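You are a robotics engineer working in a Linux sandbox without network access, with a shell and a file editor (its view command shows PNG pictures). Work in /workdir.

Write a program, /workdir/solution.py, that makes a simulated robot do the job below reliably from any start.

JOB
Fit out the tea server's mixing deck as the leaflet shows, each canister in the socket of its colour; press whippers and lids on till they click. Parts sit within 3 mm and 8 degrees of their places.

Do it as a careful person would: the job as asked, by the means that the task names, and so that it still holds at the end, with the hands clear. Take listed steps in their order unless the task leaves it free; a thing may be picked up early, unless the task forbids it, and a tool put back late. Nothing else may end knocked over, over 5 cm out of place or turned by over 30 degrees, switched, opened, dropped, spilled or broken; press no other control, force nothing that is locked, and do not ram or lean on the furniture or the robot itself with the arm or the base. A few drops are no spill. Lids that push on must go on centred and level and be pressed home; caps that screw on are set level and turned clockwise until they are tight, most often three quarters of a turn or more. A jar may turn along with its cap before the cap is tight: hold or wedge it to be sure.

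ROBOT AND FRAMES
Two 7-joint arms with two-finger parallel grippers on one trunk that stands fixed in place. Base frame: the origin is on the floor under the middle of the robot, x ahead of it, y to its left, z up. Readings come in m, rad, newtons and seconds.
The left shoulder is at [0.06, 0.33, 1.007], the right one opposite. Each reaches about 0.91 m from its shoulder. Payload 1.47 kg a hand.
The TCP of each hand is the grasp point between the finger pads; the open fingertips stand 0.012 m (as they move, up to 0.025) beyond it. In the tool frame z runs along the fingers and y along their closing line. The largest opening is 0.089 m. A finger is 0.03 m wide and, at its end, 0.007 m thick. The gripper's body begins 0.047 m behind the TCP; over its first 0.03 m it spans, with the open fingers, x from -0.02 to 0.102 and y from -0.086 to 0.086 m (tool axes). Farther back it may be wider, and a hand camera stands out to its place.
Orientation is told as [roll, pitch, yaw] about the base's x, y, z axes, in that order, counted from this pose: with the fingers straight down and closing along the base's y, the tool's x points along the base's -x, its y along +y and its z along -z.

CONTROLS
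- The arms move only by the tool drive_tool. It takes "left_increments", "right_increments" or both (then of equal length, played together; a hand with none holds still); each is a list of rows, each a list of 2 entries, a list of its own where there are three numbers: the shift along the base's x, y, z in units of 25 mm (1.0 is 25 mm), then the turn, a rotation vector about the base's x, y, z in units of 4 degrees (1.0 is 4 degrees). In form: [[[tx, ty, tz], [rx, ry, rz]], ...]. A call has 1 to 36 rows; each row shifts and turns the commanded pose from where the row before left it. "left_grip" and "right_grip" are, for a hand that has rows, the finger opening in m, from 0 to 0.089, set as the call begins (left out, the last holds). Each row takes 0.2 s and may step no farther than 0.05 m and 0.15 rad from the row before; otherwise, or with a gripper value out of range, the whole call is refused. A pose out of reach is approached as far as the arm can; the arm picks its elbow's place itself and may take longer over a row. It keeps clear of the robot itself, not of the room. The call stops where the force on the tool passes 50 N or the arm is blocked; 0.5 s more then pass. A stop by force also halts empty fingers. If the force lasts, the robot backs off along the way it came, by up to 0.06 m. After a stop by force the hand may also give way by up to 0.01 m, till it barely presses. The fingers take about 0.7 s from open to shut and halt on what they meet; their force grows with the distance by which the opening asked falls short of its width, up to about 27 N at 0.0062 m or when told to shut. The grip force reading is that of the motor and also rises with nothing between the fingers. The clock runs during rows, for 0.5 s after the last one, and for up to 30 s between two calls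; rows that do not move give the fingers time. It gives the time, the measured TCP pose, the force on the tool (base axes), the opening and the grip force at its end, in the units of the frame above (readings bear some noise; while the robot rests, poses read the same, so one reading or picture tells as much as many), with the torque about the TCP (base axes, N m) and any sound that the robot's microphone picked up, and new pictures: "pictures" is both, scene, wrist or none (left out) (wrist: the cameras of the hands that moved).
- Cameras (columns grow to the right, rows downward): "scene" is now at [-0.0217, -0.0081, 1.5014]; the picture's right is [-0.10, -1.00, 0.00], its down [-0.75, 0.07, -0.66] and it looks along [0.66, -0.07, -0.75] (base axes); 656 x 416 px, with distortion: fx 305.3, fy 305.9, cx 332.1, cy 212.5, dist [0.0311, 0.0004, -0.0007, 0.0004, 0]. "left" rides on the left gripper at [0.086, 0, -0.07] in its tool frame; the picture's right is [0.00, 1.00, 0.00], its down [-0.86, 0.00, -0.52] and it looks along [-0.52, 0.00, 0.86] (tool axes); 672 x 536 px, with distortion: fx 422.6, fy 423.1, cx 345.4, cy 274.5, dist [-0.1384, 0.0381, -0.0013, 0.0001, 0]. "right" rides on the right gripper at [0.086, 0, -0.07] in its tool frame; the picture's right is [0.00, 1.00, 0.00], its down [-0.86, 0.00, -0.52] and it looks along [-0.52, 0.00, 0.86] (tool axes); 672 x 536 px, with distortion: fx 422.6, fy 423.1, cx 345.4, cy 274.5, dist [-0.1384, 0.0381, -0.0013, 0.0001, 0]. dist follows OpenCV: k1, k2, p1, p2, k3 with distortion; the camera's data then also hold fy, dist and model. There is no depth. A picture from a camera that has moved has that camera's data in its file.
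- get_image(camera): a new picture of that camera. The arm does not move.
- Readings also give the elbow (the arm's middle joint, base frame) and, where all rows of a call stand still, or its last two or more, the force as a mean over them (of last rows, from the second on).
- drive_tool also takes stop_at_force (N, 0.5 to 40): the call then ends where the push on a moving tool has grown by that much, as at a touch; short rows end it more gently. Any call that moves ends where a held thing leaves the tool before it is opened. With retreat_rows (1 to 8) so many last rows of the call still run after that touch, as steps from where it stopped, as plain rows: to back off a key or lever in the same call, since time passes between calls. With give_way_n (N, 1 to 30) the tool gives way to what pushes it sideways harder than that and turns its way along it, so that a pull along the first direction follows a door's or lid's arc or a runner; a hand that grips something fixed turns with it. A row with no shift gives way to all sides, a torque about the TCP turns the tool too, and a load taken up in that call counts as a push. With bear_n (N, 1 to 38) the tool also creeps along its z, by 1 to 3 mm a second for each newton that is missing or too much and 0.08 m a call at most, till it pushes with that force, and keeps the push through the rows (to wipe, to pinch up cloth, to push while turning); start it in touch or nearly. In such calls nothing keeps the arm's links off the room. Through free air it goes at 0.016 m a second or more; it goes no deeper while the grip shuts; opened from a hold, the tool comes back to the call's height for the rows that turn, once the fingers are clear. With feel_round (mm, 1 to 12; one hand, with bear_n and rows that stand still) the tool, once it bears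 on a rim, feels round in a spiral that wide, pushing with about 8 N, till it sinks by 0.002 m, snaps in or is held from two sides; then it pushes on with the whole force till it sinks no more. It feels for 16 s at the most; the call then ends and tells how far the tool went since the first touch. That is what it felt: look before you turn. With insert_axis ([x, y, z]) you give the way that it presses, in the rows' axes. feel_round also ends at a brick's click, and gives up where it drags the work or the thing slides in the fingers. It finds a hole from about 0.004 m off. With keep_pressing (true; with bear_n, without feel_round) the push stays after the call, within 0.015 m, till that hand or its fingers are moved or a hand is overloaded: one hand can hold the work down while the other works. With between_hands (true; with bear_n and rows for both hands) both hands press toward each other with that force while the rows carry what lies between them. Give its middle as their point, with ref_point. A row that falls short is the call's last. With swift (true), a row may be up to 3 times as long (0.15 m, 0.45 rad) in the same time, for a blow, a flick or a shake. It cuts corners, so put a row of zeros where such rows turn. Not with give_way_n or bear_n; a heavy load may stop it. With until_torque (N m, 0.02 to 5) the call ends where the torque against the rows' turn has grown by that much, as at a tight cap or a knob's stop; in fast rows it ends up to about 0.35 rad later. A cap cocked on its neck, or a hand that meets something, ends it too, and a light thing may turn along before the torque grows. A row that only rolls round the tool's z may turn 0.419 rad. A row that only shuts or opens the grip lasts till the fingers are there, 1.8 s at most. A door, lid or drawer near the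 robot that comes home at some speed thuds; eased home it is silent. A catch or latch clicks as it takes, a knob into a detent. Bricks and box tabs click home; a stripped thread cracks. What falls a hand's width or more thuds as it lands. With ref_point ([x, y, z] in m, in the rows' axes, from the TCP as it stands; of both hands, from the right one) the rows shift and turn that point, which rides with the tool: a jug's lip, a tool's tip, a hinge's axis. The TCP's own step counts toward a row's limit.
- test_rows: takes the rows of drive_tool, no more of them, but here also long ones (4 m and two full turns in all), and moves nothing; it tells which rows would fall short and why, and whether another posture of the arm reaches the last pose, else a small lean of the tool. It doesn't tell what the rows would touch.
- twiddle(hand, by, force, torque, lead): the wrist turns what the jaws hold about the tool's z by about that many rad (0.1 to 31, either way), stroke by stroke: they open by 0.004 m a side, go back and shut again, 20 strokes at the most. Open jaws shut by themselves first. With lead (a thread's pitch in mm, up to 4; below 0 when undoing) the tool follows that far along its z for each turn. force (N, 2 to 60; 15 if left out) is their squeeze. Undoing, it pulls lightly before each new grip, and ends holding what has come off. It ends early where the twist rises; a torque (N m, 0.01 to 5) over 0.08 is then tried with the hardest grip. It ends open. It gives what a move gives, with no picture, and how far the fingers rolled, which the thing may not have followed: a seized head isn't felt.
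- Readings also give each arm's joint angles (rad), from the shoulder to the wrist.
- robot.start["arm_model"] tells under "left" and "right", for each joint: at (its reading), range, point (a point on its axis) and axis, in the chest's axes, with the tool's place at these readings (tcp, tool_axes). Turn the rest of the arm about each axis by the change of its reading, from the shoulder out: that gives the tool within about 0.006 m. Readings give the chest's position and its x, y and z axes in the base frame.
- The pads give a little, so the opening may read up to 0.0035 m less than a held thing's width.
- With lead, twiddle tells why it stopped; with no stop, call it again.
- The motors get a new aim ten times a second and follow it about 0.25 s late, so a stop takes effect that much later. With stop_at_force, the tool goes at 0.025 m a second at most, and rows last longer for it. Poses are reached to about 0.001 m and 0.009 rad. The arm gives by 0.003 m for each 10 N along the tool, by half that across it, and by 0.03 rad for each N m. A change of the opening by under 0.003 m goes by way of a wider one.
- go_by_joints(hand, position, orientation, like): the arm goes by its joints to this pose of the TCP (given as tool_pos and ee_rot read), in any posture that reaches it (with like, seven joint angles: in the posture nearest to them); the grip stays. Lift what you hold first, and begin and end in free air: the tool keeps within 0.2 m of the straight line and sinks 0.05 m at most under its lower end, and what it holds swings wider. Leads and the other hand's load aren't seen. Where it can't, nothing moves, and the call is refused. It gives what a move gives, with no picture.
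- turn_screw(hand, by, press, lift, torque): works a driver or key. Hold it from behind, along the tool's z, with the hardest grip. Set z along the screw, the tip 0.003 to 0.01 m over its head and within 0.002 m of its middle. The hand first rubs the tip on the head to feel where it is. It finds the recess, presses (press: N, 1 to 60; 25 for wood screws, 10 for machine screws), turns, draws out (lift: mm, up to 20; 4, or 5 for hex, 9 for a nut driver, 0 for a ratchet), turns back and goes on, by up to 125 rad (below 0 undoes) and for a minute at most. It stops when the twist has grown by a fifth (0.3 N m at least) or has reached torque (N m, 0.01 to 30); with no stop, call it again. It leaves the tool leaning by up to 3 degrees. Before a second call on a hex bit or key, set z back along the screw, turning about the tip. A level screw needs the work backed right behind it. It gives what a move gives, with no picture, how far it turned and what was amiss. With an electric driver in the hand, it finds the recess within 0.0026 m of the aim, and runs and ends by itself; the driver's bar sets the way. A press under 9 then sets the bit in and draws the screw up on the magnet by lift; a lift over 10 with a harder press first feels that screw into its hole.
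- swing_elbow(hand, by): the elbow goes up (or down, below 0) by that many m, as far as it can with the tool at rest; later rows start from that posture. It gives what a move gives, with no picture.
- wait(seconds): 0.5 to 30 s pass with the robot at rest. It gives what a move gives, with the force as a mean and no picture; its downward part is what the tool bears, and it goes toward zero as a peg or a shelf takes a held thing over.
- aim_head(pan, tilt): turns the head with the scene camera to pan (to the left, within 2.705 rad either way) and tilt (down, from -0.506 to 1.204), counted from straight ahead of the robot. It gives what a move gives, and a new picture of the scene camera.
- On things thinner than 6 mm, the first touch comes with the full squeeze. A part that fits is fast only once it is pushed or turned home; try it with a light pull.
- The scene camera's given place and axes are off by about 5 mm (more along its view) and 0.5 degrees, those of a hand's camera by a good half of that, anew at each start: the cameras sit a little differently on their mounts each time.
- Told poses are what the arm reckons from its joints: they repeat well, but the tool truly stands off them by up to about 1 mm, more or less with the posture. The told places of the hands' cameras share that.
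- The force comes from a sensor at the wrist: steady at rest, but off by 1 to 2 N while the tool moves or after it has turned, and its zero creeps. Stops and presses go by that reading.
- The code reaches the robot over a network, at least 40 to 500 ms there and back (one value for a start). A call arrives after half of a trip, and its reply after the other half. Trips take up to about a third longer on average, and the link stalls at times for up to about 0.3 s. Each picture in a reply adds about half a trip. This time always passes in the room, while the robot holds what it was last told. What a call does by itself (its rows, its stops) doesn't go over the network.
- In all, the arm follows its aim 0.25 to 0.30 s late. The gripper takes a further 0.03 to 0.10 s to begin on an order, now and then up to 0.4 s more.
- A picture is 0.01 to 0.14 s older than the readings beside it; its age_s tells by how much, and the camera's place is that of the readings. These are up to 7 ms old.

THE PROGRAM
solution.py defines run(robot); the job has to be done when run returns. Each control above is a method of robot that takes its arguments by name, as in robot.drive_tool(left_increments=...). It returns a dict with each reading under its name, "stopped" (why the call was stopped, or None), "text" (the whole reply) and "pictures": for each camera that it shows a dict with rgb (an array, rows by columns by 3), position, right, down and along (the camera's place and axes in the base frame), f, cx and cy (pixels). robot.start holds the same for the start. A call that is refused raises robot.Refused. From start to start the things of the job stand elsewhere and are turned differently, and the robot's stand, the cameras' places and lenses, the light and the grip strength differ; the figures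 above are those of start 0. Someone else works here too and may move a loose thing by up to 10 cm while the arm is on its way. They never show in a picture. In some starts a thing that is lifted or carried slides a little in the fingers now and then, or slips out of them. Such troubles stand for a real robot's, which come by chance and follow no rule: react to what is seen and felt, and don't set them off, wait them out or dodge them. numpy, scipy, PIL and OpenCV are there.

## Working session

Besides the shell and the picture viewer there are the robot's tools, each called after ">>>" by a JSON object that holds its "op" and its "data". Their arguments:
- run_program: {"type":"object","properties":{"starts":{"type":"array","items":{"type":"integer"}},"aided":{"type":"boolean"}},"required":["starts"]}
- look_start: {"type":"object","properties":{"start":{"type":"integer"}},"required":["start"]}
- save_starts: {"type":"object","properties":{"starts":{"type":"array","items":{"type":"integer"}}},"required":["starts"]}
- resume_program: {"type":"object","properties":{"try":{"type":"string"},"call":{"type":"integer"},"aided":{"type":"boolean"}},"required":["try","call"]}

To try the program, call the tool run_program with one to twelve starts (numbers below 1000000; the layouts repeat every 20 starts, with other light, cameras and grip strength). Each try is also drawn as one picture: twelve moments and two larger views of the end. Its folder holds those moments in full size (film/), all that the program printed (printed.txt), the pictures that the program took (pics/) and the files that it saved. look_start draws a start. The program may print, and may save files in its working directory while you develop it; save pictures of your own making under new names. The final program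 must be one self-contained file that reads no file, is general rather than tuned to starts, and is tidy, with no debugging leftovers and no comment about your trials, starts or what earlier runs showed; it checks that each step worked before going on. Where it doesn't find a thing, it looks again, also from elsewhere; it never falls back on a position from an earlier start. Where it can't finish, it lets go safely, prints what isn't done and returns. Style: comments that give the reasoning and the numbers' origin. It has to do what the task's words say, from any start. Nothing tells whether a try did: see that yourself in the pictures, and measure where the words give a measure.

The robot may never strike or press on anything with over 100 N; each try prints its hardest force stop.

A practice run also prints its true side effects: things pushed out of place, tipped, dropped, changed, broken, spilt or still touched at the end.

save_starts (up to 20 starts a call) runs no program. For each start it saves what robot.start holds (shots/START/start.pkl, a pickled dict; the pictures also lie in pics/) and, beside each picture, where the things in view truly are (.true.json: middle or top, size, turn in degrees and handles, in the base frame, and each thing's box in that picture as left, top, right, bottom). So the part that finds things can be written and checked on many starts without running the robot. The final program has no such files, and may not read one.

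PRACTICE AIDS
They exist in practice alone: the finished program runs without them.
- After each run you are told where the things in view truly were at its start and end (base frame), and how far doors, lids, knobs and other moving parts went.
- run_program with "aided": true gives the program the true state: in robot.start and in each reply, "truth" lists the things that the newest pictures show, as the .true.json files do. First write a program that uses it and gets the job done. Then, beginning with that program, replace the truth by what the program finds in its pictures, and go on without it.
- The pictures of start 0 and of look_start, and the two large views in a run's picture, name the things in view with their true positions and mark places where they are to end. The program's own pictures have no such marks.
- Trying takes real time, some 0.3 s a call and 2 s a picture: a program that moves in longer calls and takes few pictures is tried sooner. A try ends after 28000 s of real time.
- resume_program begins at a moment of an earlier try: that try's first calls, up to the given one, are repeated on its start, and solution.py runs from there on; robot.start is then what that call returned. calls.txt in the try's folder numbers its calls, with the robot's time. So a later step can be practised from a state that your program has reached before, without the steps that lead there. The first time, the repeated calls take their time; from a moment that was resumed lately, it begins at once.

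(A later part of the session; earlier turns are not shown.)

```bash
cd /workdir; cat dev/p5_hand.py dev/p6_plan.py dev/p9_debug.py
```

```text
# ---------------------------------------------------------------- the hands

class Trouble(Exception):
    """A step did not go as planned; it may be tried again."""


class Stuck(Exception):
    """The job can't go on."""


UPRIGHT = np.diag([1.0, -1.0, -1.0, 1.0])       # fingers down, camera on the far side: the last joint is mid-range
MAX_GAP = 0.089


def fingertip(gap):
    """How far the fingertips stand beyond the TCP; they swing on 55 mm links."""
    return np.sqrt(55 ** 2 - (gap / MM / 2 - 9) ** 2) * MM - 30 * MM


@lru_cache(maxsize=None)
def gripper_shape(gap_mm, with_body=True):
    half, tip = gap_mm / 2, fingertip(gap_mm * MM) / MM
    # A finger thickens in steps toward its link: half its width, its thickness, and from how far behind the tip.
    steps = ((15, 2.5, 3), (13, 7, 0), (13, 12, 14), (15, 20, 31), (15, 31, 42), (15, 41.5, 52))
    solids = [Solid([-wide, side * half, tip - 68], [wide, side * (half + thick), tip - back])
              for side in (1, -1) for wide, thick, back in steps]
    if with_body:       # palm, housing and camera, as the other hand's camera shows them
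        solids += [Solid([-24, -54, -77], [24, 54, -47]), Solid([-58, -62, -200], [45, 62, -75]),
                   Solid([45, -47, -125], [103, 47, -57])]
    return Shape(*solids)


def heading_of(tools):
    """Degrees by which tool poses are turned about the vertical from UPRIGHT."""
    return np.degrees(np.arctan2(tools[..., 0, 1], -tools[..., 1, 1]))


def between(start, goal, share):
    """A pose on the straight way from start to goal that doesn't swing the wrist round the back."""
    first, last = heading_of(start), heading_of(goal)
    start_level, goal_level = turn(Z, -first) @ start, turn(Z, -last) @ goal
    pose = turn(Z, first + share * (last - first)) @ nudged(start_level, share * twist_to(start_level, goal_level))
    pose[:3, 3] = start[:3, 3] + share * (goal[:3, 3] - start[:3, 3])
    return pose


class Hand:
    STILL = [[0, 0, 0], [0, 0, 0]]

    def __init__(self, robot, side):
        self.robot, self.side = robot, side
        self.shoulder = np.array([0.06, 0.33 if side == "left" else -0.33, 1.007])
        self.home = shift(0.47, self.shoulder[1], 1.03) @ UPRIGHT
        self.mount = np.eye(4)      # how the camera truly sits, from where it is told to be
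        self.part = None            # what the fingers hold,
        self.hold = None            # its pose in the tool's axes,
        self.held_gap = None        # and the opening on it
        self.lost = None            # what slipped out
        self.sounds = []
        self.mishaps = []           # tool poses at which the present step went wrong
        self.read(robot.start)
        self.aim = self.pose        # the commanded pose, which rows count from

    def read(self, reply):
        self.stopped = reply["stopped"]
        self.pose = shift(*reply[self.side + "_tool_pos"])
        self.pose[:3, :3] = Rotation.from_euler("xyz", reply[self.side + "_ee_rot"]).as_matrix() * [-1, 1, -1]
        self.force = np.array(reply[self.side + "_wrist_force"])
        self.gap = reply[self.side + "_finger_gap"]
        if reply.get("heard"):
            self.sounds.append(str(reply["heard"]))
        if self.part:
            self.part.pose = self.pose @ self.hold

    def spare_reach(self, tools):
        """By the arm's model the wrist lies 247 mm behind the TCP, 76 mm off its axis, at most 649 mm out."""
        wrist = tools[..., :3, 3] - 0.247 * tools[..., :3, 2] - self.shoulder
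        along = (wrist * tools[..., :3, 2]).sum(-1)
        aside = np.sqrt(np.maximum((wrist ** 2).sum(-1) - along ** 2, 0))
        return 0.649 - np.hypot(along, aside - 0.076)

    def way(self, start, goal, count):
        """Poses from start to goal: the straight way, drawn toward the shoulder where it would leave the arm's reach."""
        poses = np.array([between(start, goal, share) for share in np.linspace(0, 1, count + 1)])
        spare = self.spare_reach(poses)
        lacking = np.maximum(min(spare[0], spare[-1], 0.015) - spare, 0)
        poses[:, :2, 3] += 1.1 * lacking[:, None] * unit(self.shoulder[:2] - poses[:, :2, 3])
        return poses

    def unfold(self):
        """Go home in an elbow-up posture with all joints well inside their ranges."""
        self.read(self.robot.go_by_joints(hand=self.side, position=self.home[:3, 3].tolist(),
                                          orientation=[0, 0, np.pi], like=[0.3, -0.2, -0.2, 2.1, 0, 1.2, 0.2]))
        self.aim = self.pose

    def drive(self, rows, gap=None, **options):
        if gap is not None:
            options[self.side + "_grip"] = float(np.clip(gap, 0, MAX_GAP))
        for first in range(0, len(rows), 36):
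            self.read(self.robot.drive_tool(**{self.side + "_increments": rows[first:first + 36]}, **options))
            if self.part and self.gap < self.held_gap - 4 * MM:
                self.lost, self.part = self.part, None
                self.aim = self.pose
                raise Trouble(f"the {self.lost.kind.name} slipped out of the {self.side} hand")
            if self.stopped:
                break

    def move(self, *goals, step=0.035, **options):
        """Go straight from goal to goal; tells whether the tool got there."""
        rows, at = [], self.aim
        for goal in goals:
            swing = (abs(heading_of(goal) - heading_of(at))
                     + lean_of(inverse(turn(Z, -heading_of(at)) @ at) @ turn(Z, -heading_of(goal)) @ goal))
            count = int(max(np.linalg.norm(goal[:3, 3] - at[:3, 3]) / step, swing / 7)) + 1
            poses = self.way(at, goal, count)
            twists = [twist_to(a, b) for a, b in zip(poses, poses[1:])]
            rows += [[(twist[:3] / 0.025).tolist(), (np.degrees(twist[3:]) / 4).tolist()] for twist in twists]
            rows.append(self.STILL)     # the arm lags its aim and would cut the corner
            at = goal
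        self.drive(rows[:-1], **options)
        loaded = np.linalg.norm(self.force) > 3
        if self.stopped or (self.miss(at) > 4 * MM and not loaded):
            self.aim = self.pose        # a call that ends early takes the commanded pose back to the tool
            return False
        # The servos end about 0.5 mm off, anew each time, so one reading corrects the aim only by a part.
        self.aim = at if loaded else nudged(at, 0.25 * twist_to(at, self.pose))
        return True

    def go(self, *goals, **options):
        if not self.move(*goals, **options):
            raise Trouble(f"the {self.side} hand did not get there ({self.stopped or 'out of reach'})")

    def rise(self, height):
        return self.move(shift(z=height) @ self.aim, step=0.02)

    def miss(self, goal):
        """How far the tool is from goal; a turn counts as the way of a point 40 mm out."""
        twist = twist_to(self.pose, goal)
        return np.linalg.norm(twist[:3]) + 0.04 * np.linalg.norm(twist[3:])

    def set_gap(self, gap):
        self.drive([self.STILL], gap)

    def bodies(self, tool):
        """The hand and what it holds, with the tool at that pose."""
        return [(gripper_shape(round(self.gap / MM)), tool)] + ([(self.part.kind.shape, tool @ self.hold)] if self.part else [])

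    def look(self):
        picture = self.robot.get_image(camera=self.side)["pictures"][self.side]
        fingers = gripper_shape(round(self.gap / MM), with_body=False)
        # A finger's rounded end shows about 1 mm beyond its measured tip.
        view = View(picture, told_camera(picture) @ self.mount, [(fingers, self.pose @ shift(z=1 * MM))])
        keep_look(self, view)  #DBG
        return view


# ---------------------------------------------------------------- planning

RELAY_COST = 4.0        # setting a part down on the way counts as much as a tool leaning by 48 degrees
PICK_ROOMS, PLACE_ROOM = (11 * MM, 7 * MM, 4 * MM), 3 * MM      # how far each finger stands off the part


def has_room(bench, tool, gap, margin, part, pose):
    """Whether the open hand can come straight down to tool, with the part at pose."""
    shape, obstacles = gripper_shape(round(gap / MM)), bench.obstacles(part) + [(part.kind.shape, pose)]
    return all(are_apart([(shape, shift(z=up) @ tool)], obstacles, margin) for up in (0, 15 * MM, 35 * MM))


def free_spots(bench, part):
    """Poses in which the part could stand on the board, well clear of the other things."""
    x0, x1, y0, y1 = BOARD
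    for x, y in grid(np.arange(x0 + 45, x1 - 40, 35), np.arange(y0 + 45, y1 - 40, 35)):
        for yaw in range(0, part.kind.period or 1, 45):
            pose = bench.deck @ shift(x, y) @ turn(Z, yaw)
            if are_apart([(part.kind.shape, pose)], bench.things(part), 20 * MM):
                yield pose


def equivalents(kind, pose):
    """The poses in which the part looks the same."""
    return [pose @ turn(Z, angle) for angle in range(0, 360, kind.period or 15)]


def nearest_equivalent(kind, pose, present):
    angle = yaw_of(inverse(pose) @ present)
    return pose @ turn(Z, angle - wrapped(angle, kind.period) if kind.period else angle)


@lru_cache(maxsize=None)
def grips_of(kind):
    """Ways to hold a standing part: the tool's poses in the part's axes, the widths held and a cost for each."""
    found = []
    pad = grid(np.arange(-12, 13, 2), [0], -np.arange(1, 40, 2))
    for rank, floor in enumerate(kind.floors):
        for tilt in range(-10, 46, 5):
            lean = turn(Y, -tilt) @ UPRIGHT
            height = (floor + 13 * abs(np.sin(np.radians(tilt)))) * MM      # a finger's end is 26 mm wide
            touching = apply(shift(z=height) @ lean, pad)
            middle = touching[touching[:, 2] < kind.height * MM, 0].mean()
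            for count, yaw in enumerate(range(0, 360, 90 if len(kind.widths) == 2 else 15)):
                width = kind.widths[count % len(kind.widths)] * MM
                found.append((turn(Z, yaw) @ shift(-middle, 0, height) @ lean @ shift(z=-fingertip(width)), width,
                              0.5 * rank))
    return [np.array(column) for column in zip(*found)]


def strain(hand, tools):
    """How awkward tool poses are for the arm; infinite where it can't take them and rise from there."""
    spare = hand.spare_reach(shift(z=0.04) @ tools)
    heading = np.abs(heading_of(tools))
    tilt = np.degrees(np.arccos(np.clip(-tools[..., 2, 2], -1, 1)))
    cost = (heading / 50) ** 2 + ((tilt - 12) / 18) ** 2 + (np.maximum(0.025 - spare, 0) / 0.012) ** 2
    for mishap in hand.mishaps:     # what failed once is tried from a different angle
        same = (tools[..., :3, :3] * mishap[:3, :3]).sum((-1, -2)) > 1 + 2 * np.cos(np.radians(8))
        cost = cost + 1.5 * (same & (np.linalg.norm(tools[..., :3, 3] - mishap[:3, 3], axis=-1) < 0.07))
    return np.where((spare > 0.006) & (heading < 125) & (tilt < 56), cost, np.inf)


@dataclass
class Leg:
    """One pick and put."""
    part: Part
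    hand: Hand
    grip: np.ndarray    # the tool's pose in the part's axes
    width: float
    gap: float          # opening for the approach
    goal: np.ndarray
    cost: float
    is_last: bool = True


def leg_costs(hands, kind, start, goals):
    """Costs by hand, goal and grip, with no regard to obstacles."""
    grips, _, grip_costs = grips_of(kind)
    way = 3 * np.linalg.norm(goals[0, :3, 3] - start[:3, 3])
    return np.array([way + grip_costs + strain(hand, start @ grips) + strain(hand, goals[:, None] @ grips)
                     for hand in hands])


def plan_leg(bench, hands, part, start, goal):
    """The cheapest way to take the part at start and put it at goal, or None."""
    grips, widths, _ = grips_of(part.kind)
    goals = np.array(equivalents(part.kind, goal))
    costs = leg_costs(hands, part.kind, start, goals)
    gaps, blocked = {}, set()
    for index in np.argsort(costs, axis=None)[:np.isfinite(costs).sum()]:
        h, e, g = np.unravel_index(index, costs.shape)
        if g not in gaps:
            gaps[g] = next((gap for gap in widths[g] + 2 * np.array(PICK_ROOMS)
                            if has_room(bench, start @ grips[g], gap, 2.5 * MM, part, start)), None)
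        tool = goals[e] @ grips[g]
        key = tuple(tool.round(3).flat)
        if gaps[g] is None or key in blocked:
            continue
        if has_room(bench, tool, widths[g] + 2 * PLACE_ROOM, 1.2 * MM, part, goals[e]):
            return Leg(part, hands[h], grips[g], widths[g], gaps[g], goals[e], costs[h, e, g])
        blocked.add(key)
    return None


def plan_relay(bench, hands, part, seat):
    """The first of two legs, by way of a free spot where another grip or the other hand takes over; or None."""
    seats, best = np.array(equivalents(part.kind, seat)), None
    bounds = [(leg_costs(hands, part.kind, part.pose, np.array(equivalents(part.kind, spot))).min()
               + leg_costs(hands, part.kind, spot, seats).min(), spot) for spot in free_spots(bench, part)]
    for bound, spot in sorted(bounds, key=lambda entry: entry[0])[:60]:
        if RELAY_COST + bound >= (best.cost - 1 if best else np.inf):
            break
        first = plan_leg(bench, hands, part, part.pose, spot)
        second = first and plan_leg(bench, hands, part, spot, seat)
        if second and (not best or RELAY_COST + first.cost + second.cost < best.cost):
            best = first
            best.cost, best.is_last = RELAY_COST + first.cost + second.cost, False
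    return best


def plan(bench, hands, parts, seat):
    """The next leg that brings one of the parts toward the seat."""
    legs = [leg for part in parts if (leg := plan_leg(bench, hands, part, part.pose, seat))]
    if not any(leg.cost < RELAY_COST + 1 for leg in legs):
        legs += [leg for part in parts if (leg := plan_relay(bench, hands, part, seat))]
    if not legs:
        raise Trouble(f"there is no way to take hold of the {parts[0].kind.name}")
    return min(legs, key=lambda leg: leg.cost)


import pickle, time
LOG = open("log.txt", "w")
CALLS = [0, 0.0]
STATE = dict(job=None, truth={}, n=dict(left=0, right=0, scene=0))
def note(*a):
    out = []
    for v in a:
        if isinstance(v, np.ndarray) and v.shape == (4, 4):
            if v[2, 2] < -0.3 and abs(v[2, 1]) < .3: out.append(f"<{v[0,3]*1e3:.0f} {v[1,3]*1e3:.0f} {v[2,3]*1e3:.0f} h{heading_of(v):.0f} t{180-lean_of(v):.0f}>")
            else: out.append(f"<{v[0,3]*1e3:.1f} {v[1,3]*1e3:.1f} {v[2,3]*1e3:.1f} y{yaw_of(v):.1f} l{lean_of(v):.1f}>")
        elif isinstance(v, np.ndarray): out.append("[" + " ".join(f"{x:.1f}" for x in v.flat) + "]")
        elif isinstance(v, (float, np.floating)): out.append(f"{v:.2f}")
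        else: out.append(str(v))
    print(f"{CALLS[0]:3d} {CALLS[1]:4.0f}", *out, file=LOG, flush=True)
def note_truth(job, part):
    if STATE.get("aided") and part is not None:
        T = [t for t in STATE["last"].get("truth") or [] if part.kind.name in t["name"].split()[-1]]
        note("TRUE", *[f"{t['centre']} y{t['yaw']+90:.0f} t{t['tilt']} z{t['foot_top_z']}" for t in T])
def keep_look(hand, view):
    job = STATE["job"]; b = job.bench
    e = dict(call=CALLS[0], side=hand.side, n=STATE["n"][hand.side] - 1, pic={k: v for k, v in view.picture.items() if k != "rgb"}, cam=view.pose, tool=hand.pose, gap=hand.gap, deck=b.deck, parts=[(p.kind.name, p.pose, p.lane) for p in b.parts], index=b.parts.index(hand.part) if hand.part in b.parts else None, truth=STATE["last"].get("truth"))
    pickle.dump(e, STATE["looks"]); STATE["looks"].flush()
class Recorder:
    def __init__(s, robot):
        s.robot, s.start, s.Refused = robot, robot.start, robot.Refused
        STATE["aided"] = bool(robot.start.get("truth")); STATE["looks"] = open("looks.pkl", "wb")
        s.file = open("replies.pkl", "wb"); s.keep("start", {}, robot.start)
    def keep(s, name, kw, r):
        STATE["last"] = r
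        for c in r.get("pictures", {}): STATE["n"][c] += 1
        r = dict(r); r["pictures"] = {k: {a: b for a, b in p.items() if a != "rgb"} for k, p in r.get("pictures", {}).items()}
        pickle.dump((name, kw, r), s.file); s.file.flush()
    def __getattr__(s, name):
        def call(**kw):
            r = getattr(s.robot, name)(**kw); CALLS[0] += 1; CALLS[1] = r.get("time_s", CALLS[1]); s.keep(name, kw, r)
            if r.get("heard") or (r.get("stopped") and "as much as was asked" not in r["stopped"]): note("!!", r.get("heard"), (r.get("stopped") or "")[:160])
            return r
        return call
KINDS = {"mixing bowl": BOWL, "blue funnel": FUNNEL, "yellow whipper": WHIPPER, "canister lid": LID}
def true_part(t):
    k = KINDS.get(t["name"], CANISTER)
    return Part(k, shift(*t["centre"][:2], .75) @ turn(Z, t["yaw"] + 90) @ shift({BOWL: .009, CANISTER: .0255}.get(k, 0)))
```

```bash
cd /workdir; cat dev/p7_job.py; cat dev/ed.py dev/sm.py dev/lk.py dev/rp.py dev/kin.py
```

```text
# ---------------------------------------------------------------- the job

MOST_TROUBLES = 6


class Job:
    def __init__(self, robot):
        self.robot = robot
        self.hands = [Hand(robot, "left"), Hand(robot, "right")]
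        self.hand = self.hands[0]       # the one at work; the other waits at home
        self.bench = None
        self.socket_hues = None
        STATE["job"] = self  #DBG

    # ------------------------------------------------------------ moving

    def use(self, hand):
        if hand is not self.hand:
            self.travel(self.hand.home)
            self.hand = hand
        return hand

    def above(self, tool, margin):
        """The lowest pose straight over tool at which the hand and what it holds are clear of everything."""
        obstacles = self.bench.obstacles(self.hand.part)
        for up in np.arange(0, 0.25, 2 * MM):
            if are_apart(self.hand.bodies(shift(z=up) @ tool), obstacles, margin):
                return shift(z=up) @ tool
        raise Trouble("there is no room above")

    def travel(self, goal, **options):
        """Rise as far as needed, go over, and come down to goal."""
        hand = self.hand
        obstacles = self.bench.obstacles(hand.part)
        count = int(hand.miss(goal) / 0.012) + 1
        margin = 12 * MM if hand.part else 8 * MM       # a part may sag in the fingers on the way
        for height in min(hand.aim[2, 3], goal[2, 3]) + np.arange(0, 0.3, 4 * MM):
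            start, end = (shift(z=max(height - pose[2, 3], 0)) @ pose for pose in (hand.aim, goal))
            if all(are_apart(hand.bodies(tool), obstacles, margin) for tool in hand.way(start, end, count)):
                break
        else:
            raise Trouble("there is no free way")
        stops = [pose for pose, low in ((start, hand.aim), (end, goal)) if pose[2, 3] > low[2, 3] + MM]
        hand.go(*stops, goal, step=0.025 if hand.part else 0.04, **options)

    def lookout(self, x, y, z, yaw, tilt):
        """A tool pose over a point that is given in the deck's axes (mm)."""
        return shift(*apply(self.bench.deck, np.array([x, y, z]) * MM)) @ turn(Z, yaw) @ turn(Y, -tilt) @ UPRIGHT

    # ------------------------------------------------------------ looking

    def locate_deck(self):
        """The head shows roughly where the deck is; a hand's camera has to bear that out."""
        for pan in (0, 0.4, -0.4):
            picture = self.robot.aim_head(pan=pan, tilt=0.85)["pictures"]["scene"]
            # The bench is of the usual height, 0.75 m; the close looks then measure it.
            guesses = [turn(Z, np.degrees(pan)) @ shift(0.65, 0, 0.75) @ turn(Z, angle) for angle in span(15, 3)]
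            guess = search(View(picture, told_camera(picture)), DECK, guesses, grid(span(220, 4), span(220, 4), [0]))[0]
            self.bench = Bench(guess)
            note("head", self.bench.deck)  #DBG
            self.travel(self.lookout(-45, 20, 200, 0, 30))
            fit = find_deck(self.hand.look(), guess, 28, 2, span(4, 1), span(20, 4))
            note("deck", fit.share, fit.pose)  #DBG
            if fit.share > 0.8:
                self.bench.deck = levelled(fit.pose, fit.pose[2, 3])
                return
            self.travel(self.hand.home)
        raise Trouble("the deck is not to be seen")

    def calibrate_cameras(self):
        """Look at the deck from several sides; that shows how the cameras sit on their mounts, and the sockets' hues."""
        sightings, hues = [], []
        socket_floor = Shape(Solid([-24, -20, -5], [24, 20, 1]))
        for which, mirror in enumerate((-1, 1)):
            self.use(self.hands[which])
            for x, z, yaw, tilt in ((-10, 170, 0, 30), (-15, 150, -45, 20), (-45, 135, 0, 0), (-35, 135, 60, 15), (0, 130, 20, 38)):
                self.travel(self.lookout(x, -20 * mirror, z, mirror * yaw, tilt), gap=MAX_GAP)
                view = self.hand.look()
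                fit = find_deck(view, self.bench.deck, 14, 1.5, [0], span(14, 2))
                note("deck", fit.share, fit.pose)  #DBG
                if fit.share > 0.85:
                    sightings.append((which, view.pose, fit.pose))
                    colours = Colours(view, Bench(fit.pose))
                    hues.append([colours.hue(socket_floor, Bench(fit.pose).seat(CANISTER, lane)) for lane in range(len(LANES))])
            if sum(sighting[0] == which for sighting in sightings) < 3:
                raise Trouble("the deck is not to be seen")
        self.bench.deck, mounts = calibrate(sightings)
        for hand, mount in zip(self.hands, mounts):
            hand.mount = mount
        self.socket_hues = np.nanmedian(hues, axis=0)
        note("calibrated", self.bench.deck, *[twist_to(np.eye(4), m) * 1e3 for m in mounts], self.socket_hues)  #DBG

    def review(self, view, share):
        """Follow the loose parts that the picture shows well; forget those that fit worse than share. Tells if any did."""
        gone = []
        for part in self.bench.parts:
            if part.lane is None and part is not self.hand.part:
                others = self.bench.things(part)
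                if judge(view, part.kind.shape, part.pose, others).shown > 0.55:
                    fit = refit(view, part.kind.shape, part.pose, others)
                    if fit.share < share:
                        note("gone", part.kind.name, fit.share, fit.shown, part.pose)  #DBG
                        gone.append(part)
        self.bench.parts = [part for part in self.bench.parts if part not in gone]
        return bool(gone)

    def take_stock(self, near=None):
        """Look round from above until every part is known, first at the point near if there is one."""
        places = [(-75, -250), (-75, 250), (-40, 0), (-130, -150), (-130, 150), (-20, -380), (-20, 380), (-150, -330), (-150, 330)]
        if near is not None:
            x, y, _ = apply(inverse(self.bench.deck), near) / MM
            places = [(min(x - 45, -30), y)] + sorted(places, key=lambda place: np.hypot(place[0] + 45 - x, place[1] - y))
        for x, y in places:
            tool = self.lookout(x, y, 230, 0, 27)
            self.use(max(self.hands, key=lambda hand: hand.spare_reach(tool) + 0.04 * (hand is self.hand)))
            self.travel(tool, gap=MAX_GAP)
            view = self.hand.look()
            note_truth(self, self.hand.lost)  #DBG
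            self.review(view, 0.72)
            find_parts(view, self.bench)
            if not any(self.bench.missing(kind) for kind in LEAFLET_ORDER):
                return
        raise Stuck("not to be found: " + ", ".join(kind.name for kind in LEAFLET_ORDER if self.bench.missing(kind)))

    def resight(self, view, part):
        """Correct the pose of a standing part from a close picture."""
        fit = refit(view, part.kind.shape, part.pose, self.bench.things(part))
        note("resight", fit.share, fit.shown, twist_to(part.pose, fit.pose)[[0, 1, 2, 5]] * 1e3)  #DBG
        if fit.share < 0.72:
            self.bench.parts.remove(part)
            raise Trouble(f"the {part.kind.name} is no longer where it was")
        part.pose = levelled(fit.pose, part.pose[2, 3])

    def sight_hold(self, view):
        """Measure anew how the part sits in the fingers."""
        hand, part = self.hand, self.hand.part
        fit = fit_held(view, part.kind.shape, hand.pose, hand.hold, hand.gap)
        note("hold", fit.share, fit.shown, twist_to(hand.hold, inverse(hand.pose) @ fit.pose) * 1e3)  #DBG
        if fit.share < 0.65:
            raise Trouble(f"it is not clear how the {part.kind.name} sits in the fingers")
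        part.pose, hand.hold = fit.pose, inverse(hand.pose) @ fit.pose

    def sight_seat(self, view, kind, lane):
        """The place for a part, by what it goes onto as this picture shows it."""
        carrier = kind.carrier and self.bench.fitted(kind.carrier, lane)
        shape, pose = (carrier.kind.shape, carrier.pose) if carrier else (DECK, self.bench.deck)
        others, seat = [thing for thing in self.bench.things() if thing[1] is not pose], self.bench.seat(kind, lane)
        fit = refit(view, shape, pose, others, reach=5)
        note("seat", fit.share, fit.shown, twist_to(pose, fit.pose)[[0, 1, 2, 5]] * 1e3)  #DBG
        if fit.share < 0.65:
            raise Trouble(f"the place for the {kind.name} is not to be seen")
        if carrier:
            carrier.pose = levelled(fit.pose, pose[2, 3])
        else:
            self.bench.move_deck(levelled(fit.pose, pose[2, 3]))
        # Near the place the fit is at its best, so it counts there, with the lean that it shows taken out.
        seat = fit.pose @ inverse(pose) @ seat
        return levelled(seat, (seat[2, 3] + self.bench.seat(kind, lane)[2, 3]) / 2)

    def check_seat(self, view, part, lane):
        """A part counts as fitted once a picture shows it in its place with the fingers off it."""
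        seat = nearest_equivalent(part.kind, self.bench.seat(part.kind, lane), part.pose)
        fit = refit(view, part.kind.shape, seat, self.bench.things(part), reach=2.2)
        note("check", fit.share, fit.shown, twist_to(seat, fit.pose) * 1e3)  #DBG
        part.pose, part.lane = levelled(fit.pose, seat[2, 3]), lane

    # ------------------------------------------------------------ handling

    def pick(self, leg):
        hand, part = self.use(leg.hand), leg.part
        depth = (part.kind.height - min(part.kind.floors)) * MM     # how far the fingers reach down on it
        self.travel(self.above(shift(z=depth + 22 * MM) @ part.pose @ leg.grip, 9 * MM), gap=leg.gap)
        view = hand.look()
        self.resight(view, part)
        if self.review(view, 0.4):
            raise Trouble("something has been moved")
        tool = part.pose @ leg.grip
        hand.go(shift(z=depth + 15 * MM) @ tool, tool, step=0.005, stop_at_force=5)
        self.resight(hand.look(), part)
        # Asking for 8 mm less than the width gives the full squeeze, yet shows when the part slips out.
        hand.set_gap(leg.width - 8 * MM)
        note("grip", hand.gap * 1e3, hand.force)  #DBG
        if abs(hand.gap - leg.width) > 3.5 * MM:
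            hand.set_gap(leg.gap)
            raise Trouble(f"the fingers did not close on the {part.kind.name}")
        hand.part, hand.hold, hand.held_gap = part, inverse(hand.pose) @ part.pose, hand.gap
        hand.hold[1, 3] = inverse(leg.grip)[1, 3]       # the fingers centre it

    def let_go(self):
        hand = self.hand
        part, hand.part = hand.part, None
        hand.set_gap(hand.gap + 2 * PLACE_ROOM)
        hand.move(self.above(hand.aim, 14 * MM), step=0.02)
        return part

    def tool_for(self, goal):
        """The tool pose that puts the held part at goal, or None if the hand can't take it."""
        hand = self.hand
        tool = goal @ inverse(hand.hold)
        fits = np.isfinite(strain(hand, tool)) and has_room(self.bench, tool, hand.gap + 2 * PLACE_ROOM, 0.3 * MM, hand.part, goal)
        return tool if fits else None

    def line_up(self, lane, goal):
        """Hover over the part's place, with part and place measured in one picture. Gives the tool pose that seats it."""
        hand, kind = self.hand, self.hand.part.kind
        tool = goal @ inverse(hand.hold)
        for _ in range(4):
            self.travel(self.above(tool, 13 * MM))
            view = hand.look()
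            self.sight_hold(view)
            tool = self.tool_for(nearest_equivalent(kind, self.sight_seat(view, kind, lane), hand.part.pose))
            if tool is None:
                break
            if hand.miss(shift(z=hand.pose[2, 3] - tool[2, 3]) @ tool) < 4 * MM:
                return tool
        raise Trouble(f"the {kind.name} has slid too far in the fingers")

    def push_home(self, tool):
        """Go straight down until the part is home; tells whether it is."""
        hand, kind = self.hand, self.hand.part.kind
        hand.sounds.clear()
        over = shift(z=hand.aim[2, 3] - tool[2, 3]) @ tool
        if not hand.move(over, shift(z=(kind.lead + 3) * MM) @ tool, step=0.005, stop_at_force=4):
            return False
        for force in (6, 12, 19, 27) if kind.clicks else (6, 9):
            # The arm gives 0.3 mm for each newton, so the aim lies that much below the place.
            hand.move(shift(z=-(1 + 0.3 * force) * MM) @ tool, step=0.002 if force < 10 else 0.001, stop_at_force=force)
            short = hand.pose[2, 3] - tool[2, 3]
            note("push", force, twist_to(tool, hand.pose)[:3] * 1e3, hand.force, hand.sounds)  #DBG
            if short < 2.8 * MM and (not kind.clicks or any("snap" in sound for sound in hand.sounds)):
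                return True
            if short > (kind.lead - 1.5) * MM:      # it stands on a rim, not in the lead-in
                break
        return False

    def insert(self, lane, goal):
        hand, part = self.hand, self.hand.part
        for _ in range(3):
            tool = self.line_up(lane, goal)
            goal = tool @ hand.hold
            if self.push_home(tool):
                if hand.force[2] > 1:       # ease the push, so that the hand doesn't lurch when it opens
                    hand.move(shift(z=min(hand.pose[2, 3] - hand.aim[2, 3], 8 * MM)) @ hand.aim)
                self.let_go()
                return self.check_seat(hand.look(), part, lane)
            hand.move(self.above(hand.aim, 13 * MM), step=0.004)
        raise Trouble(f"the {part.kind.name} does not go in")

    def lower(self, tool):
        """Put the held part on the board and let go."""
        self.hand.move(shift(z=self.hand.aim[2, 3] - tool[2, 3]) @ tool, shift(z=-10 * MM) @ tool, step=0.0025, stop_at_force=3)
        part = self.hand.part
        part.pose = levelled(part.pose, self.bench.deck[2, 3])
        self.let_go()

    def set_down(self, goal):
        self.travel(self.above(goal @ inverse(self.hand.hold), 14 * MM))
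        self.sight_hold(self.hand.look())
        tool = self.tool_for(goal)
        if tool is None:
            raise Trouble(f"the {self.hand.part.kind.name} has slid too far in the fingers")
        self.lower(tool)

    def put_aside(self):
        """Set the held part on the nearest free spot, as upright as the hand can get it."""
        hand, part = self.hand, self.hand.part
        spots = [pose for spot in free_spots(self.bench, part) for pose in equivalents(part.kind, spot)]
        spots.sort(key=lambda spot: np.linalg.norm(twist_to(part.pose, spot) * [10, 10, 0, 0, 0, 1]))
        upright = shift(*part.pose[:3, 3]) @ turn(Z, yaw_of(part.pose))
        for leaning in (0, 0.5, 1):
            lean = inverse(upright) @ nudged(upright, leaning * twist_to(upright, part.pose))
            lift = shift(z=-apply(lean, part.kind.shape.skeleton)[:, 2].min())
            for spot in spots:
                tool = self.tool_for(spot @ lift @ lean)
                if tool is not None:
                    self.travel(self.above(tool, 20 * MM))
                    return self.lower(tool)
        raise Stuck(f"there is no place to put the {part.kind.name} down")

    # ------------------------------------------------------------ the whole

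    def recover(self):
        """After any trouble: empty the hand, get clear, and see where everything is."""
        hand = self.hand
        if hand.part:
            self.put_aside()
        if hand.lost in self.bench.parts:
            self.bench.parts.remove(hand.lost)
        near = hand.pose[:3, 3]
        hand.rise(max(self.bench.deck[2, 3] + 0.14 - near[2], 0))
        self.take_stock(near)

    def candidates(self, kind, lane):
        parts = [part for part in self.bench.parts if part.kind is kind]
        if kind is CANISTER:        # in the order of their hues, canisters and sockets pair off
            rank = np.sum(self.socket_hues < self.socket_hues[lane])
            parts = [sorted(parts, key=lambda part: part.hue)[rank]]
        return [part for part in parts if part.lane is None]

    def steps_left(self):
        """Far lanes come first, so that parts are not carried over those already fitted."""
        return [(kind, lane) for kind in LEAFLET_ORDER for lane in ((2, 1, 0) if kind is CANISTER else (0, 1, 2))
                if not (self.bench and self.bench.fitted(kind, lane))]

    def do_step(self, kind, lane):
        leg = plan(self.bench, self.hands, self.candidates(kind, lane), self.bench.seat(kind, lane))
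        note("==", kind.name, lane, leg.hand.side, leg.cost, leg.gap * 1e3, leg.part.pose @ leg.grip, leg.goal @ leg.grip)  #DBG
        self.pick(leg)
        if leg.is_last:
            self.insert(lane, leg.goal)
        else:
            self.set_down(leg.goal)

    def work(self):
        for hand in self.hands:
            hand.unfold()
        self.locate_deck()
        self.calibrate_cameras()
        self.take_stock()
        troubles, unsure = 0, False
        while self.steps_left():
            try:
                if unsure:
                    self.recover()
                    unsure = False
                self.do_step(*self.steps_left()[0])
                for hand in self.hands:
                    hand.mishaps.clear()
            except Trouble as trouble:
                print("Trouble:", trouble)
                note("TROUBLE", trouble)  #DBG
                troubles, unsure = troubles + 1, True
                self.hand.mishaps.append(self.hand.aim)
                if troubles > MOST_TROUBLES:
                    raise Stuck("too much has gone wrong")
        self.travel(self.hand.home)


def run(robot):
    robot = Recorder(robot)  #DBG
    job = Job(robot)
    try:
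        job.work()
        print("Done.")
    except (Stuck, Trouble) as reason:
        print("Stopped:", reason)
        print("Not done:", ", ".join(f"{kind.name} {lane + 1}" for kind, lane in job.steps_left()))
def sub(f,a,b):
    s=open(f).read(); assert s.count(a)==1,(f,s.count(a),a); open(f,'w').write(s.replace(a,b))
def cut(f,a,b,new):
    "replace from the start of a up to the start of b"
    s=open(f).read(); i=s.index(a); j=s.index(b,i+1) if b else len(s); open(f,'w').write(s[:i]+new+s[j:])
"""odd lines of the logs of a run number"""
import re,glob,sys
for f in sorted(glob.glob(f'/workdir/runs/{int(sys.argv[1]):03d}_*/log.txt')):
    st=f.split('start')[1].split('/')[0]
    if len(sys.argv)>2 and st not in sys.argv[2:]: continue
    cur=''; print('#',st)
    for l in open(f):
        l=l.rstrip(); w=l.split()
        if len(w)<3: continue
        if w[2]=='==': cur=' '.join(w[3:6])
        odd=False
        m=re.search(r' (hold|check) (\S+) (\S+) \[(.*)\]',l)
        if m:
            v=list(map(float,m[4].split()))
            odd=max(map(abs,v[:3]))>2.2 or max(map(abs,v[3:]))>25 or float(m[2])<.75
        if w[2] in('resight','seat') and float(w[3])<.75: odd=True
        if w[2]=='!!' and 'snap' not in l or w[2] in('TROUBLE','gone','TRUE','STAGED'): odd=True
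        if odd: print(' ',cur,'|',l[:150])
import sys,os; sys.path.insert(0,'/workdir'); sys.path.insert(0,'/workdir/dev'); os.makedirs('/tmp/rp',exist_ok=True); os.chdir('/tmp/rp')
from solution import *
import solution, glob
from util import tile
from PIL import Image
solution.LOG=sys.stdout
K={k.name:k for k in LEAFLET_ORDER}
def rundir(run,start=None): return glob.glob(f'/workdir/runs/{run:03d}_*' if start is None else f'/workdir/runs/{run:03d}_start{start}')[0]
def at(run,start,call): return [e for e in looks(run,start) if e['call']==call][0]
def looks(run,start=None):
    d=rundir(run,start); f=open(d+'/looks.pkl','rb'); out=[]
    while True:
        try: e=pickle.load(f); out+=e if isinstance(e,list) else [e]
        except EOFError: break
    for e in out:
        if 'file' not in e['pic']: e['pic']['file']=sorted(glob.glob(f"{d}/pics/*_{e['side']}.png"))[e['n']]
    return out
def build(e):
    pic={**e['pic'],'rgb':np.array(Image.open(e['pic']['file']).convert('RGB'))}
    V=View(pic,e['cam'],[(gripper_shape(round(e['gap']/MM),with_body=False),e['tool']@shift(z=MM))] if e['tool'] is not None else [])
    B=Bench(e['deck']); B.parts=[Part(K[p[0]],p[1],lane=p[2]) for p in e['parts']]
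    return V,B,B.parts[e['index']] if e.get('index') is not None else None
def draw(V,items,others=(),scale=2,crop=None,gamma=.7):
    im=cv2.resize((255*(V.rgb/255)**gamma).astype(np.uint8),None,fx=scale,fy=scale,interpolation=cv2.INTER_CUBIC)
    for k,(sh,T) in enumerate(items):
        E=V.edges_of(sh,T,[it for j,it in enumerate(items) if j!=k]+list(others))
        if not len(E): continue
        sc=V.scale_at(apply(T,E.points)); _,st=V.nearest_edge(*V.across(T,E),np.maximum(0.4*MM*sc,1.0)+E.slack*sc)
        for p,s in zip(V.project(apply(T,E.points)),st): cv2.circle(im,tuple(np.round((p+.5)*scale-.5).astype(int)),1,(0,255,0) if s>3.5 else (255,255,0) if s>2 else (255,0,0),-1)
    if crop:
        c=V.project(apply(items[0][1],items[0][0].bounds.middle))*scale; x=int(np.clip(c[0]-crop,0,im.shape[1]-2*crop)); y=int(np.clip(c[1]-crop,0,im.shape[0]-2*crop)); im=im[y:y+2*crop,x:x+2*crop]
    return np.ascontiguousarray(im)
def label(im,t): cv2.putText(im,str(t),(4,18),0,.6,(255,255,0),2); return im
"""offline helpers: replies of a run, with pictures"""
import pickle, glob, os, numpy as np
from PIL import Image
def replies(run):
    run=glob.glob(f'/workdir/runs/{run:03d}_*')[0] if isinstance(run,int) else run
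    f=open(run+'/replies.pkl','rb'); out=[]
    while True:
        try: out.append(pickle.load(f))
        except EOFError: break
    return run,out
class Fake:
    class Refused(Exception): pass
    def __init__(s,run):
        s.dir,s.R=replies(run); s.pics={c:sorted(glob.glob(f'{s.dir}/pics/*_{c}.png')) for c in ('left','right','scene')}; s.n={c:0 for c in s.pics}; s.i=0; s.start=s.next('start')
    def next(s,name):
        n,kw,r=s.R[s.i]; assert n==name,(s.i,n,name); s.i+=1
        for c,p in r['pictures'].items(): p['rgb']=np.array(Image.open(s.pics[c][s.n[c]]).convert('RGB')); p['file']=s.pics[c][s.n[c]]; s.n[c]+=1
        return r
    def __getattr__(s,name): return lambda **kw: s.next(name)
import numpy as np, pickle
from scipy.spatial.transform import Rotation as Rot
from scipy.optimize import least_squares
DOWN = np.diag([-1.0, 1.0, -1.0])
def rpy(r=0,p=0,y=0): return Rot.from_euler('xyz',[r,p,y],degrees=True).as_matrix()@DOWN
st=pickle.load(open('/workdir/shots/0/start.pkl','rb'))
M=st['arm_model']; C=np.array([0,0,1.007])
def fk(side,q):
    m=M[side]; R=np.eye(3); t=np.zeros(3); pts=[]
    for a,p,d in zip(np.array(m['axis']),np.array(m['point']),np.array(q)-m['at']):
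        pts.append(R@p+t+C)
        r=Rot.from_rotvec(a/np.linalg.norm(a)*d).as_matrix()
        t=R@(p-r@p)+t; R=R@r
    return R@np.array(m['tcp'])+t+C, R@np.array(m['tool_axes']).T, pts
def ik(side,p,R,q0=None):
    m=M[side]; q0=np.array(m['at'] if q0 is None else q0); rg=np.array(m['range'])
    def f(q):
        a,b,_=fk(side,q)
        return np.r_[(a-p)*10,Rot.from_matrix(b@R.T).as_rotvec()*3,(q-q0)*0.002]
    s=least_squares(f,q0,bounds=(rg[:,0],rg[:,1]))
    a,b,_=fk(side,s.x)
    return s.x,np.linalg.norm(a-p)
def margin(side,p,R):
    """spare reach, m: wrist centre lies 0.247 behind the TCP and 0.076 off the tool axis"""
    S=np.array([0.06,0.33 if side=='left' else -0.33,1.007])
    w=np.array(p)-R[:,2]*0.247-S
    ax=w@R[:,2]; rad=np.linalg.norm(w-ax*R[:,2])
    return 0.649-np.hypot(ax,rad-0.076)
if __name__=='__main__':
    for side in ('left','right'):
        P=np.array(M[side]['point']); print(side,np.linalg.norm(P[3]-P[1]),np.linalg.norm(P[4]-P[3]),np.linalg.norm(P[6]-P[5]),np.linalg.norm(M[side]['tcp']-P[6]))
    for dy in (-0.072,-0.004):
      print('deck y',dy)
      for name,side,p in [('bowl green','right',[0.66,dy+.075,0.81]),('bowl green','left',[0.66,dy+.075,0.81]),('bowl mid','right',[0.66,dy,0.81]),
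        ('can green','left',[0.74,dy+.075,0.85]),('can brown','left',[0.74,dy,0.85]),('can red','left',[0.74,dy-.075,0.85]),
        ('can brown','right',[0.74,dy,0.85]),('can red','right',[0.74,dy-.075,0.85]),('pick red','right',[0.625,dy+.168,0.82]),('pick lid','right',[0.73,dy+.168,0.78]),('pick lid','left',[0.73,dy+.168,0.78])]:
        print('  ',name,side,' '.join(f"{pt}:{margin(side,p,rpy(0,-pt,0))*1e3:.0f}({ik(side,np.array(p),rpy(0,-pt,0))[1]*1e3:.0f})" for pt in (0,10,20,30,40,50)))
```

View /workdir/start0/pics/000_scene.png

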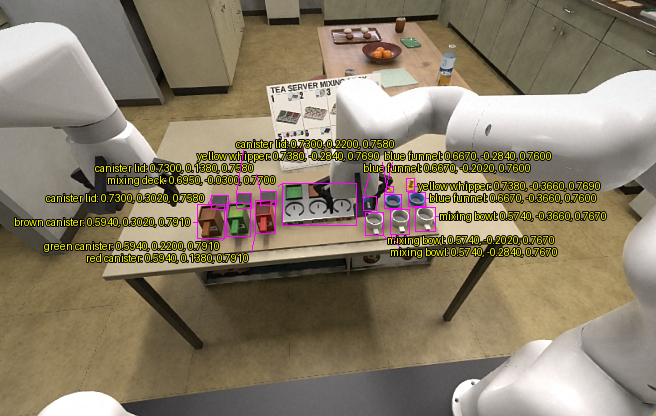

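```bash
cd /workdir; ls runs/011_start12 runs/011_start12/pics | head -80; sed -n 1,200p runs/011_start12/log.txt | sed -n '60,130p'; cat dev/util.py | head -40
```

```text
runs/011_start12:
calls.txt
film
film.png
log.txt
looks.pkl
pics
printed.txt
replies.pkl
solution.py

runs/011_start12/pics:
000_left.json
000_left.png
000_right.json
000_right.png
000_scene.json
000_scene.png
004_scene.json
004_scene.png
006_left.json
006_left.png
009_left.json
009_left.png
011_left.json
011_left.png
014_left.json
014_left.png
016_left.json
016_left.png
019_left.json
019_left.png
023_right.json
023_right.png
025_right.json
025_right.png
028_right.json
028_right.png
030_right.json
030_right.png
033_right.json
033_right.png
035_right.json
035_right.png
039_left.json
039_left.png
043_right.json
043_right.png
046_right.json
046_right.png
050_right.json
050_right.png
057_right.json
057_right.png
060_right.json
060_right.png
062_right.json
062_right.png
066_right.json
066_right.png
074_right.json
074_right.png
076_right.json
076_right.png
079_right.json
079_right.png
082_right.json
082_right.png
089_right.json
089_right.png
092_right.json
092_right.png
094_right.json
094_right.png
100_right.json
100_right.png
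104_left.json
104_left.png
107_right.json
107_right.png
 67  130 push 6 [-0.3 0.3 -0.4] [-1.3 0.6 4.1] []
 71  133 check 0.99 0.62 [0.5 -0.7 -0.2 0.1 0.6 0.0]
 71  133 == whipper 0 right 0.82 35.00 <730 -223 796 h0 t10> <651 28 821 h-0 t10>
 73  136 resight 0.94 0.93 [0.1 -0.3 0.3 0.0]
 75  140 resight 0.96 0.93 [0.0 -0.0 0.2 0.0]
 76  142 grip 12.90 [-0.2 0.2 0.1]
 77  147 !! None stopped in row 15 (right hand): the held thing left the tool; the commanded pose is now the measured one
 77  147 TROUBLE the whipper slipped out of the right hand
 80  149 TRUE [0.709, -0.052, 0.783] y-5 t112 z[0.761, 0.806] [0.732, -0.305, 0.769] y0 t0 z[0.75, 0.789] [0.732, -0.387, 0.769] y0 t0 z[0.75, 0.789]
 86  163 TRUE [0.709, -0.052, 0.783] y-5 t112 z[0.761, 0.806] [0.732, -0.305, 0.769] y0 t0 z[0.75, 0.789] [0.732, -0.387, 0.769] y0 t0 z[0.75, 0.789]
 92  176 TRUE [0.709, -0.052, 0.783] y-5 t112 z[0.761, 0.806] [0.732, -0.305, 0.769] y0 t0 z[0.75, 0.789] [0.732, -0.387, 0.769] y0 t0 z[0.75, 0.789]
 97  184 find whipper 0.19 [508.0 413.6 773.2] 0.15 0.67 0.67 <485.4 437.6 749.8 y0.0 l0.0>
 97  184 find whipper 0.18 [560.0 621.3 773.2] 0.21 0.82 0.00 <590.7 604.4 749.6 y-0.0 l0.0>
 97  184 find whipper 0.12 [505.7 346.1 773.2] 0.30 0.65 0.06 <485.7 315.9 749.9 y-0.0 l0.0>
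100  188 TRUE [0.709, -0.052, 0.783] y-5 t112 z[0.761, 0.806] [0.732, -0.305, 0.769] y0 t0 z[0.75, 0.789] [0.732, -0.387, 0.769] y0 t0 z[0.75, 0.789]
102  190 TRUE [0.709, -0.052, 0.783] y-5 t112 z[0.761, 0.806] [0.732, -0.305, 0.769] y0 t0 z[0.75, 0.789] [0.732, -0.387, 0.769] y0 t0 z[0.75, 0.789]
104  193 TRUE [0.709, -0.052, 0.783] y-5 t112 z[0.761, 0.806] [0.732, -0.305, 0.769] y0 t0 z[0.75, 0.789] [0.732, -0.387, 0.769] y0 t0 z[0.75, 0.789]
import json, numpy as np, cv2
from PIL import Image, ImageDraw
np.set_printoptions(precision=4,suppress=True,linewidth=200)
def load(path):
    path=path.replace('.png','')
    d=json.load(open(path+'.json')); d['rgb']=np.array(Image.open(path+'.png').convert('RGB'))
    for k in ('position','right','down','along','dist'): d[k]=np.array(d[k],float)
    return d
def proj(d,P):
    q=(np.asarray(P,float)-d['position'])@np.array([d['right'],d['down'],d['along']]).T
    x,y=q[...,0]/q[...,2],q[...,1]/q[...,2]; k1,k2,p1,p2,k3=d['dist']; r=x*x+y*y; g=1+r*(k1+r*(k2+r*k3))
    return np.stack([d['f']*(x*g+2*p1*x*y+p2*(r+2*x*x))+d['cx'],d['fy']*(y*g+p1*(r+2*y*y)+2*p2*x*y)+d['cy']],-1)
def rect(d,o,u,v,w,h,s=8,grid=10,gamma=1.0):
    """picture on the plane o+u*a+v*b, a in +-w, b in +-h (mm), s px/mm"""
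    a,b=np.meshgrid((np.arange(2*w*s)+.5)/s-w,(np.arange(2*h*s)+.5)/s-h)
    P=np.array(o)+1e-3*(a[...,None]*u+b[...,None]*v); m=proj(d,P).astype(np.float32)
    im=cv2.remap(d['rgb'],m[...,0],m[...,1],cv2.INTER_CUBIC); im=(255*(im/255.)**gamma).astype(np.uint8)
    for g in range(-(w//grid)*grid,w+1,grid):
        for k in range(-(h//grid)*grid,h+1,grid): cv2.circle(im,(int((g+w)*s),int((k+h)*s)),3 if g==0==k else 1,(255,0,255),-1)
    return im
def tile(ims,cols,path,size=None):
    if size: ims=[cv2.resize(i,size,interpolation=cv2.INTER_AREA if i.shape[1]>size[0] else cv2.INTER_CUBIC) for i in ims]
    h=max(i.shape[0] for i in ims); w=max(i.shape[1] for i in ims)
    W=np.zeros((h*-(-len(ims)//cols),w*cols,3),np.uint8)
    for n,i in enumerate(ims): W[h*(n//cols):h*(n//cols)+i.shape[0],w*(n%cols):w*(n%cols)+i.shape[1]]=i
    Image.fromarray(W).save(path)
```

```bash
cd /workdir/dev; cat t18.py; cat t17.py; grep -h " seat " ../runs/011_*/log.txt | awk '{print $4}' | sort -n | head -30 | tr '\n' ' '; for s in 4 9 10 11 13 15 16; do grep -B0 -E " (seat|==) " ../runs/011_start$s/log.txt | awk -v s=$s '$3=="=="{k=$4" "$5} $3=="seat" && $4<0.8 {print s,k,$0}'; done
```

```text
from lk import *
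ims=[]
for run,st,call in [(10,6,49),(10,6,52),(10,2,65)]:
    e=at(run,st,call); V,B,p=build(e)
    p=p or min(B.parts,key=lambda q:np.linalg.norm(q.pose[:2,3]-e['tool'][:2,3]))
    T=min(e['truth'],key=lambda t:np.linalg.norm(np.array(t['centre'])-p.pose[:3,3]) if p.kind.name in t['name'] else 9)
    note('--',st,call,p.pose,T['centre'],'hold',(inverse(e['tool'])@p.pose)[:3,3]*1e3)
    for dy in (-3,-2,-1,0,1,2,3):
        f=refine(V,p.kind.shape,shift(0,dy*MM,0)@p.pose,RESTING); g=refine(V,p.kind.shape,shift(0,dy*MM,0)@p.pose,RESTING,reaches=(3,2,2)); note(dy,f.share,f.merit,f.pose,'|',g.share,g.pose)
    f=refit(V,p.kind.shape,p.pose,[]); note('refit',f.share,f.pose)
    ims.append(label(draw(V,[(p.kind.shape,f.pose)],scale=2,crop=250),call))
tile(ims,3,'/tmp/a.png')
from lk import *
ims=[]
for run,st,call in [(10,2,65),(10,6,52),(10,6,265),(10,3,196),(10,3,192),(10,2,290)]:
    e=at(run,st,call); V,B,p=build(e); hold=inverse(e['tool'])@p.pose
    f=fit_held(V,p.kind.shape,e['tool'],hold,e['gap'])
    T=min(e['truth'],key=lambda t:np.linalg.norm(np.array(t['centre'])-p.pose[:3,3]) if p.kind.name in t['name'] else 9)
    note(st,call,f.share,f.merit,p.pose,f.pose,apply(f.pose,p.kind.shape.bounds.middle)*1e3,T['centre'],T['tilt'])
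    ims.append(label(draw(V,[(p.kind.shape,f.pose)],scale=2,crop=250),call))
tile(ims,3,'/tmp/a.png')
0.53 0.53 0.59 0.69 0.71 0.71 0.80 0.80 0.82 0.83 0.86 0.86 0.89 0.89 0.90 0.90 0.90 0.91 0.92 0.93 0.93 0.93 0.93 0.93 0.93 0.93 0.93 0.93 0.93 0.94 10 canister 0 184  356 seat 0.53 0.19 [0.5 -0.0 0.1 -1.3]
13 canister 0 183  338 seat 0.53 0.20 [0.3 0.5 0.3 -7.3]
13 canister 0 198  370 seat 0.71 0.18 [0.3 0.4 0.0 -7.0]
16 canister 1 167  305 seat 0.71 0.32 [0.5 0.3 0.2 -1.3]
16 canister 0 180  326 seat 0.59 0.19 [-0.1 -0.1 0.1 -0.3]
16 canister 0 194  351 seat 0.69 0.18 [0.0 -0.1 -0.0 0.6]
```

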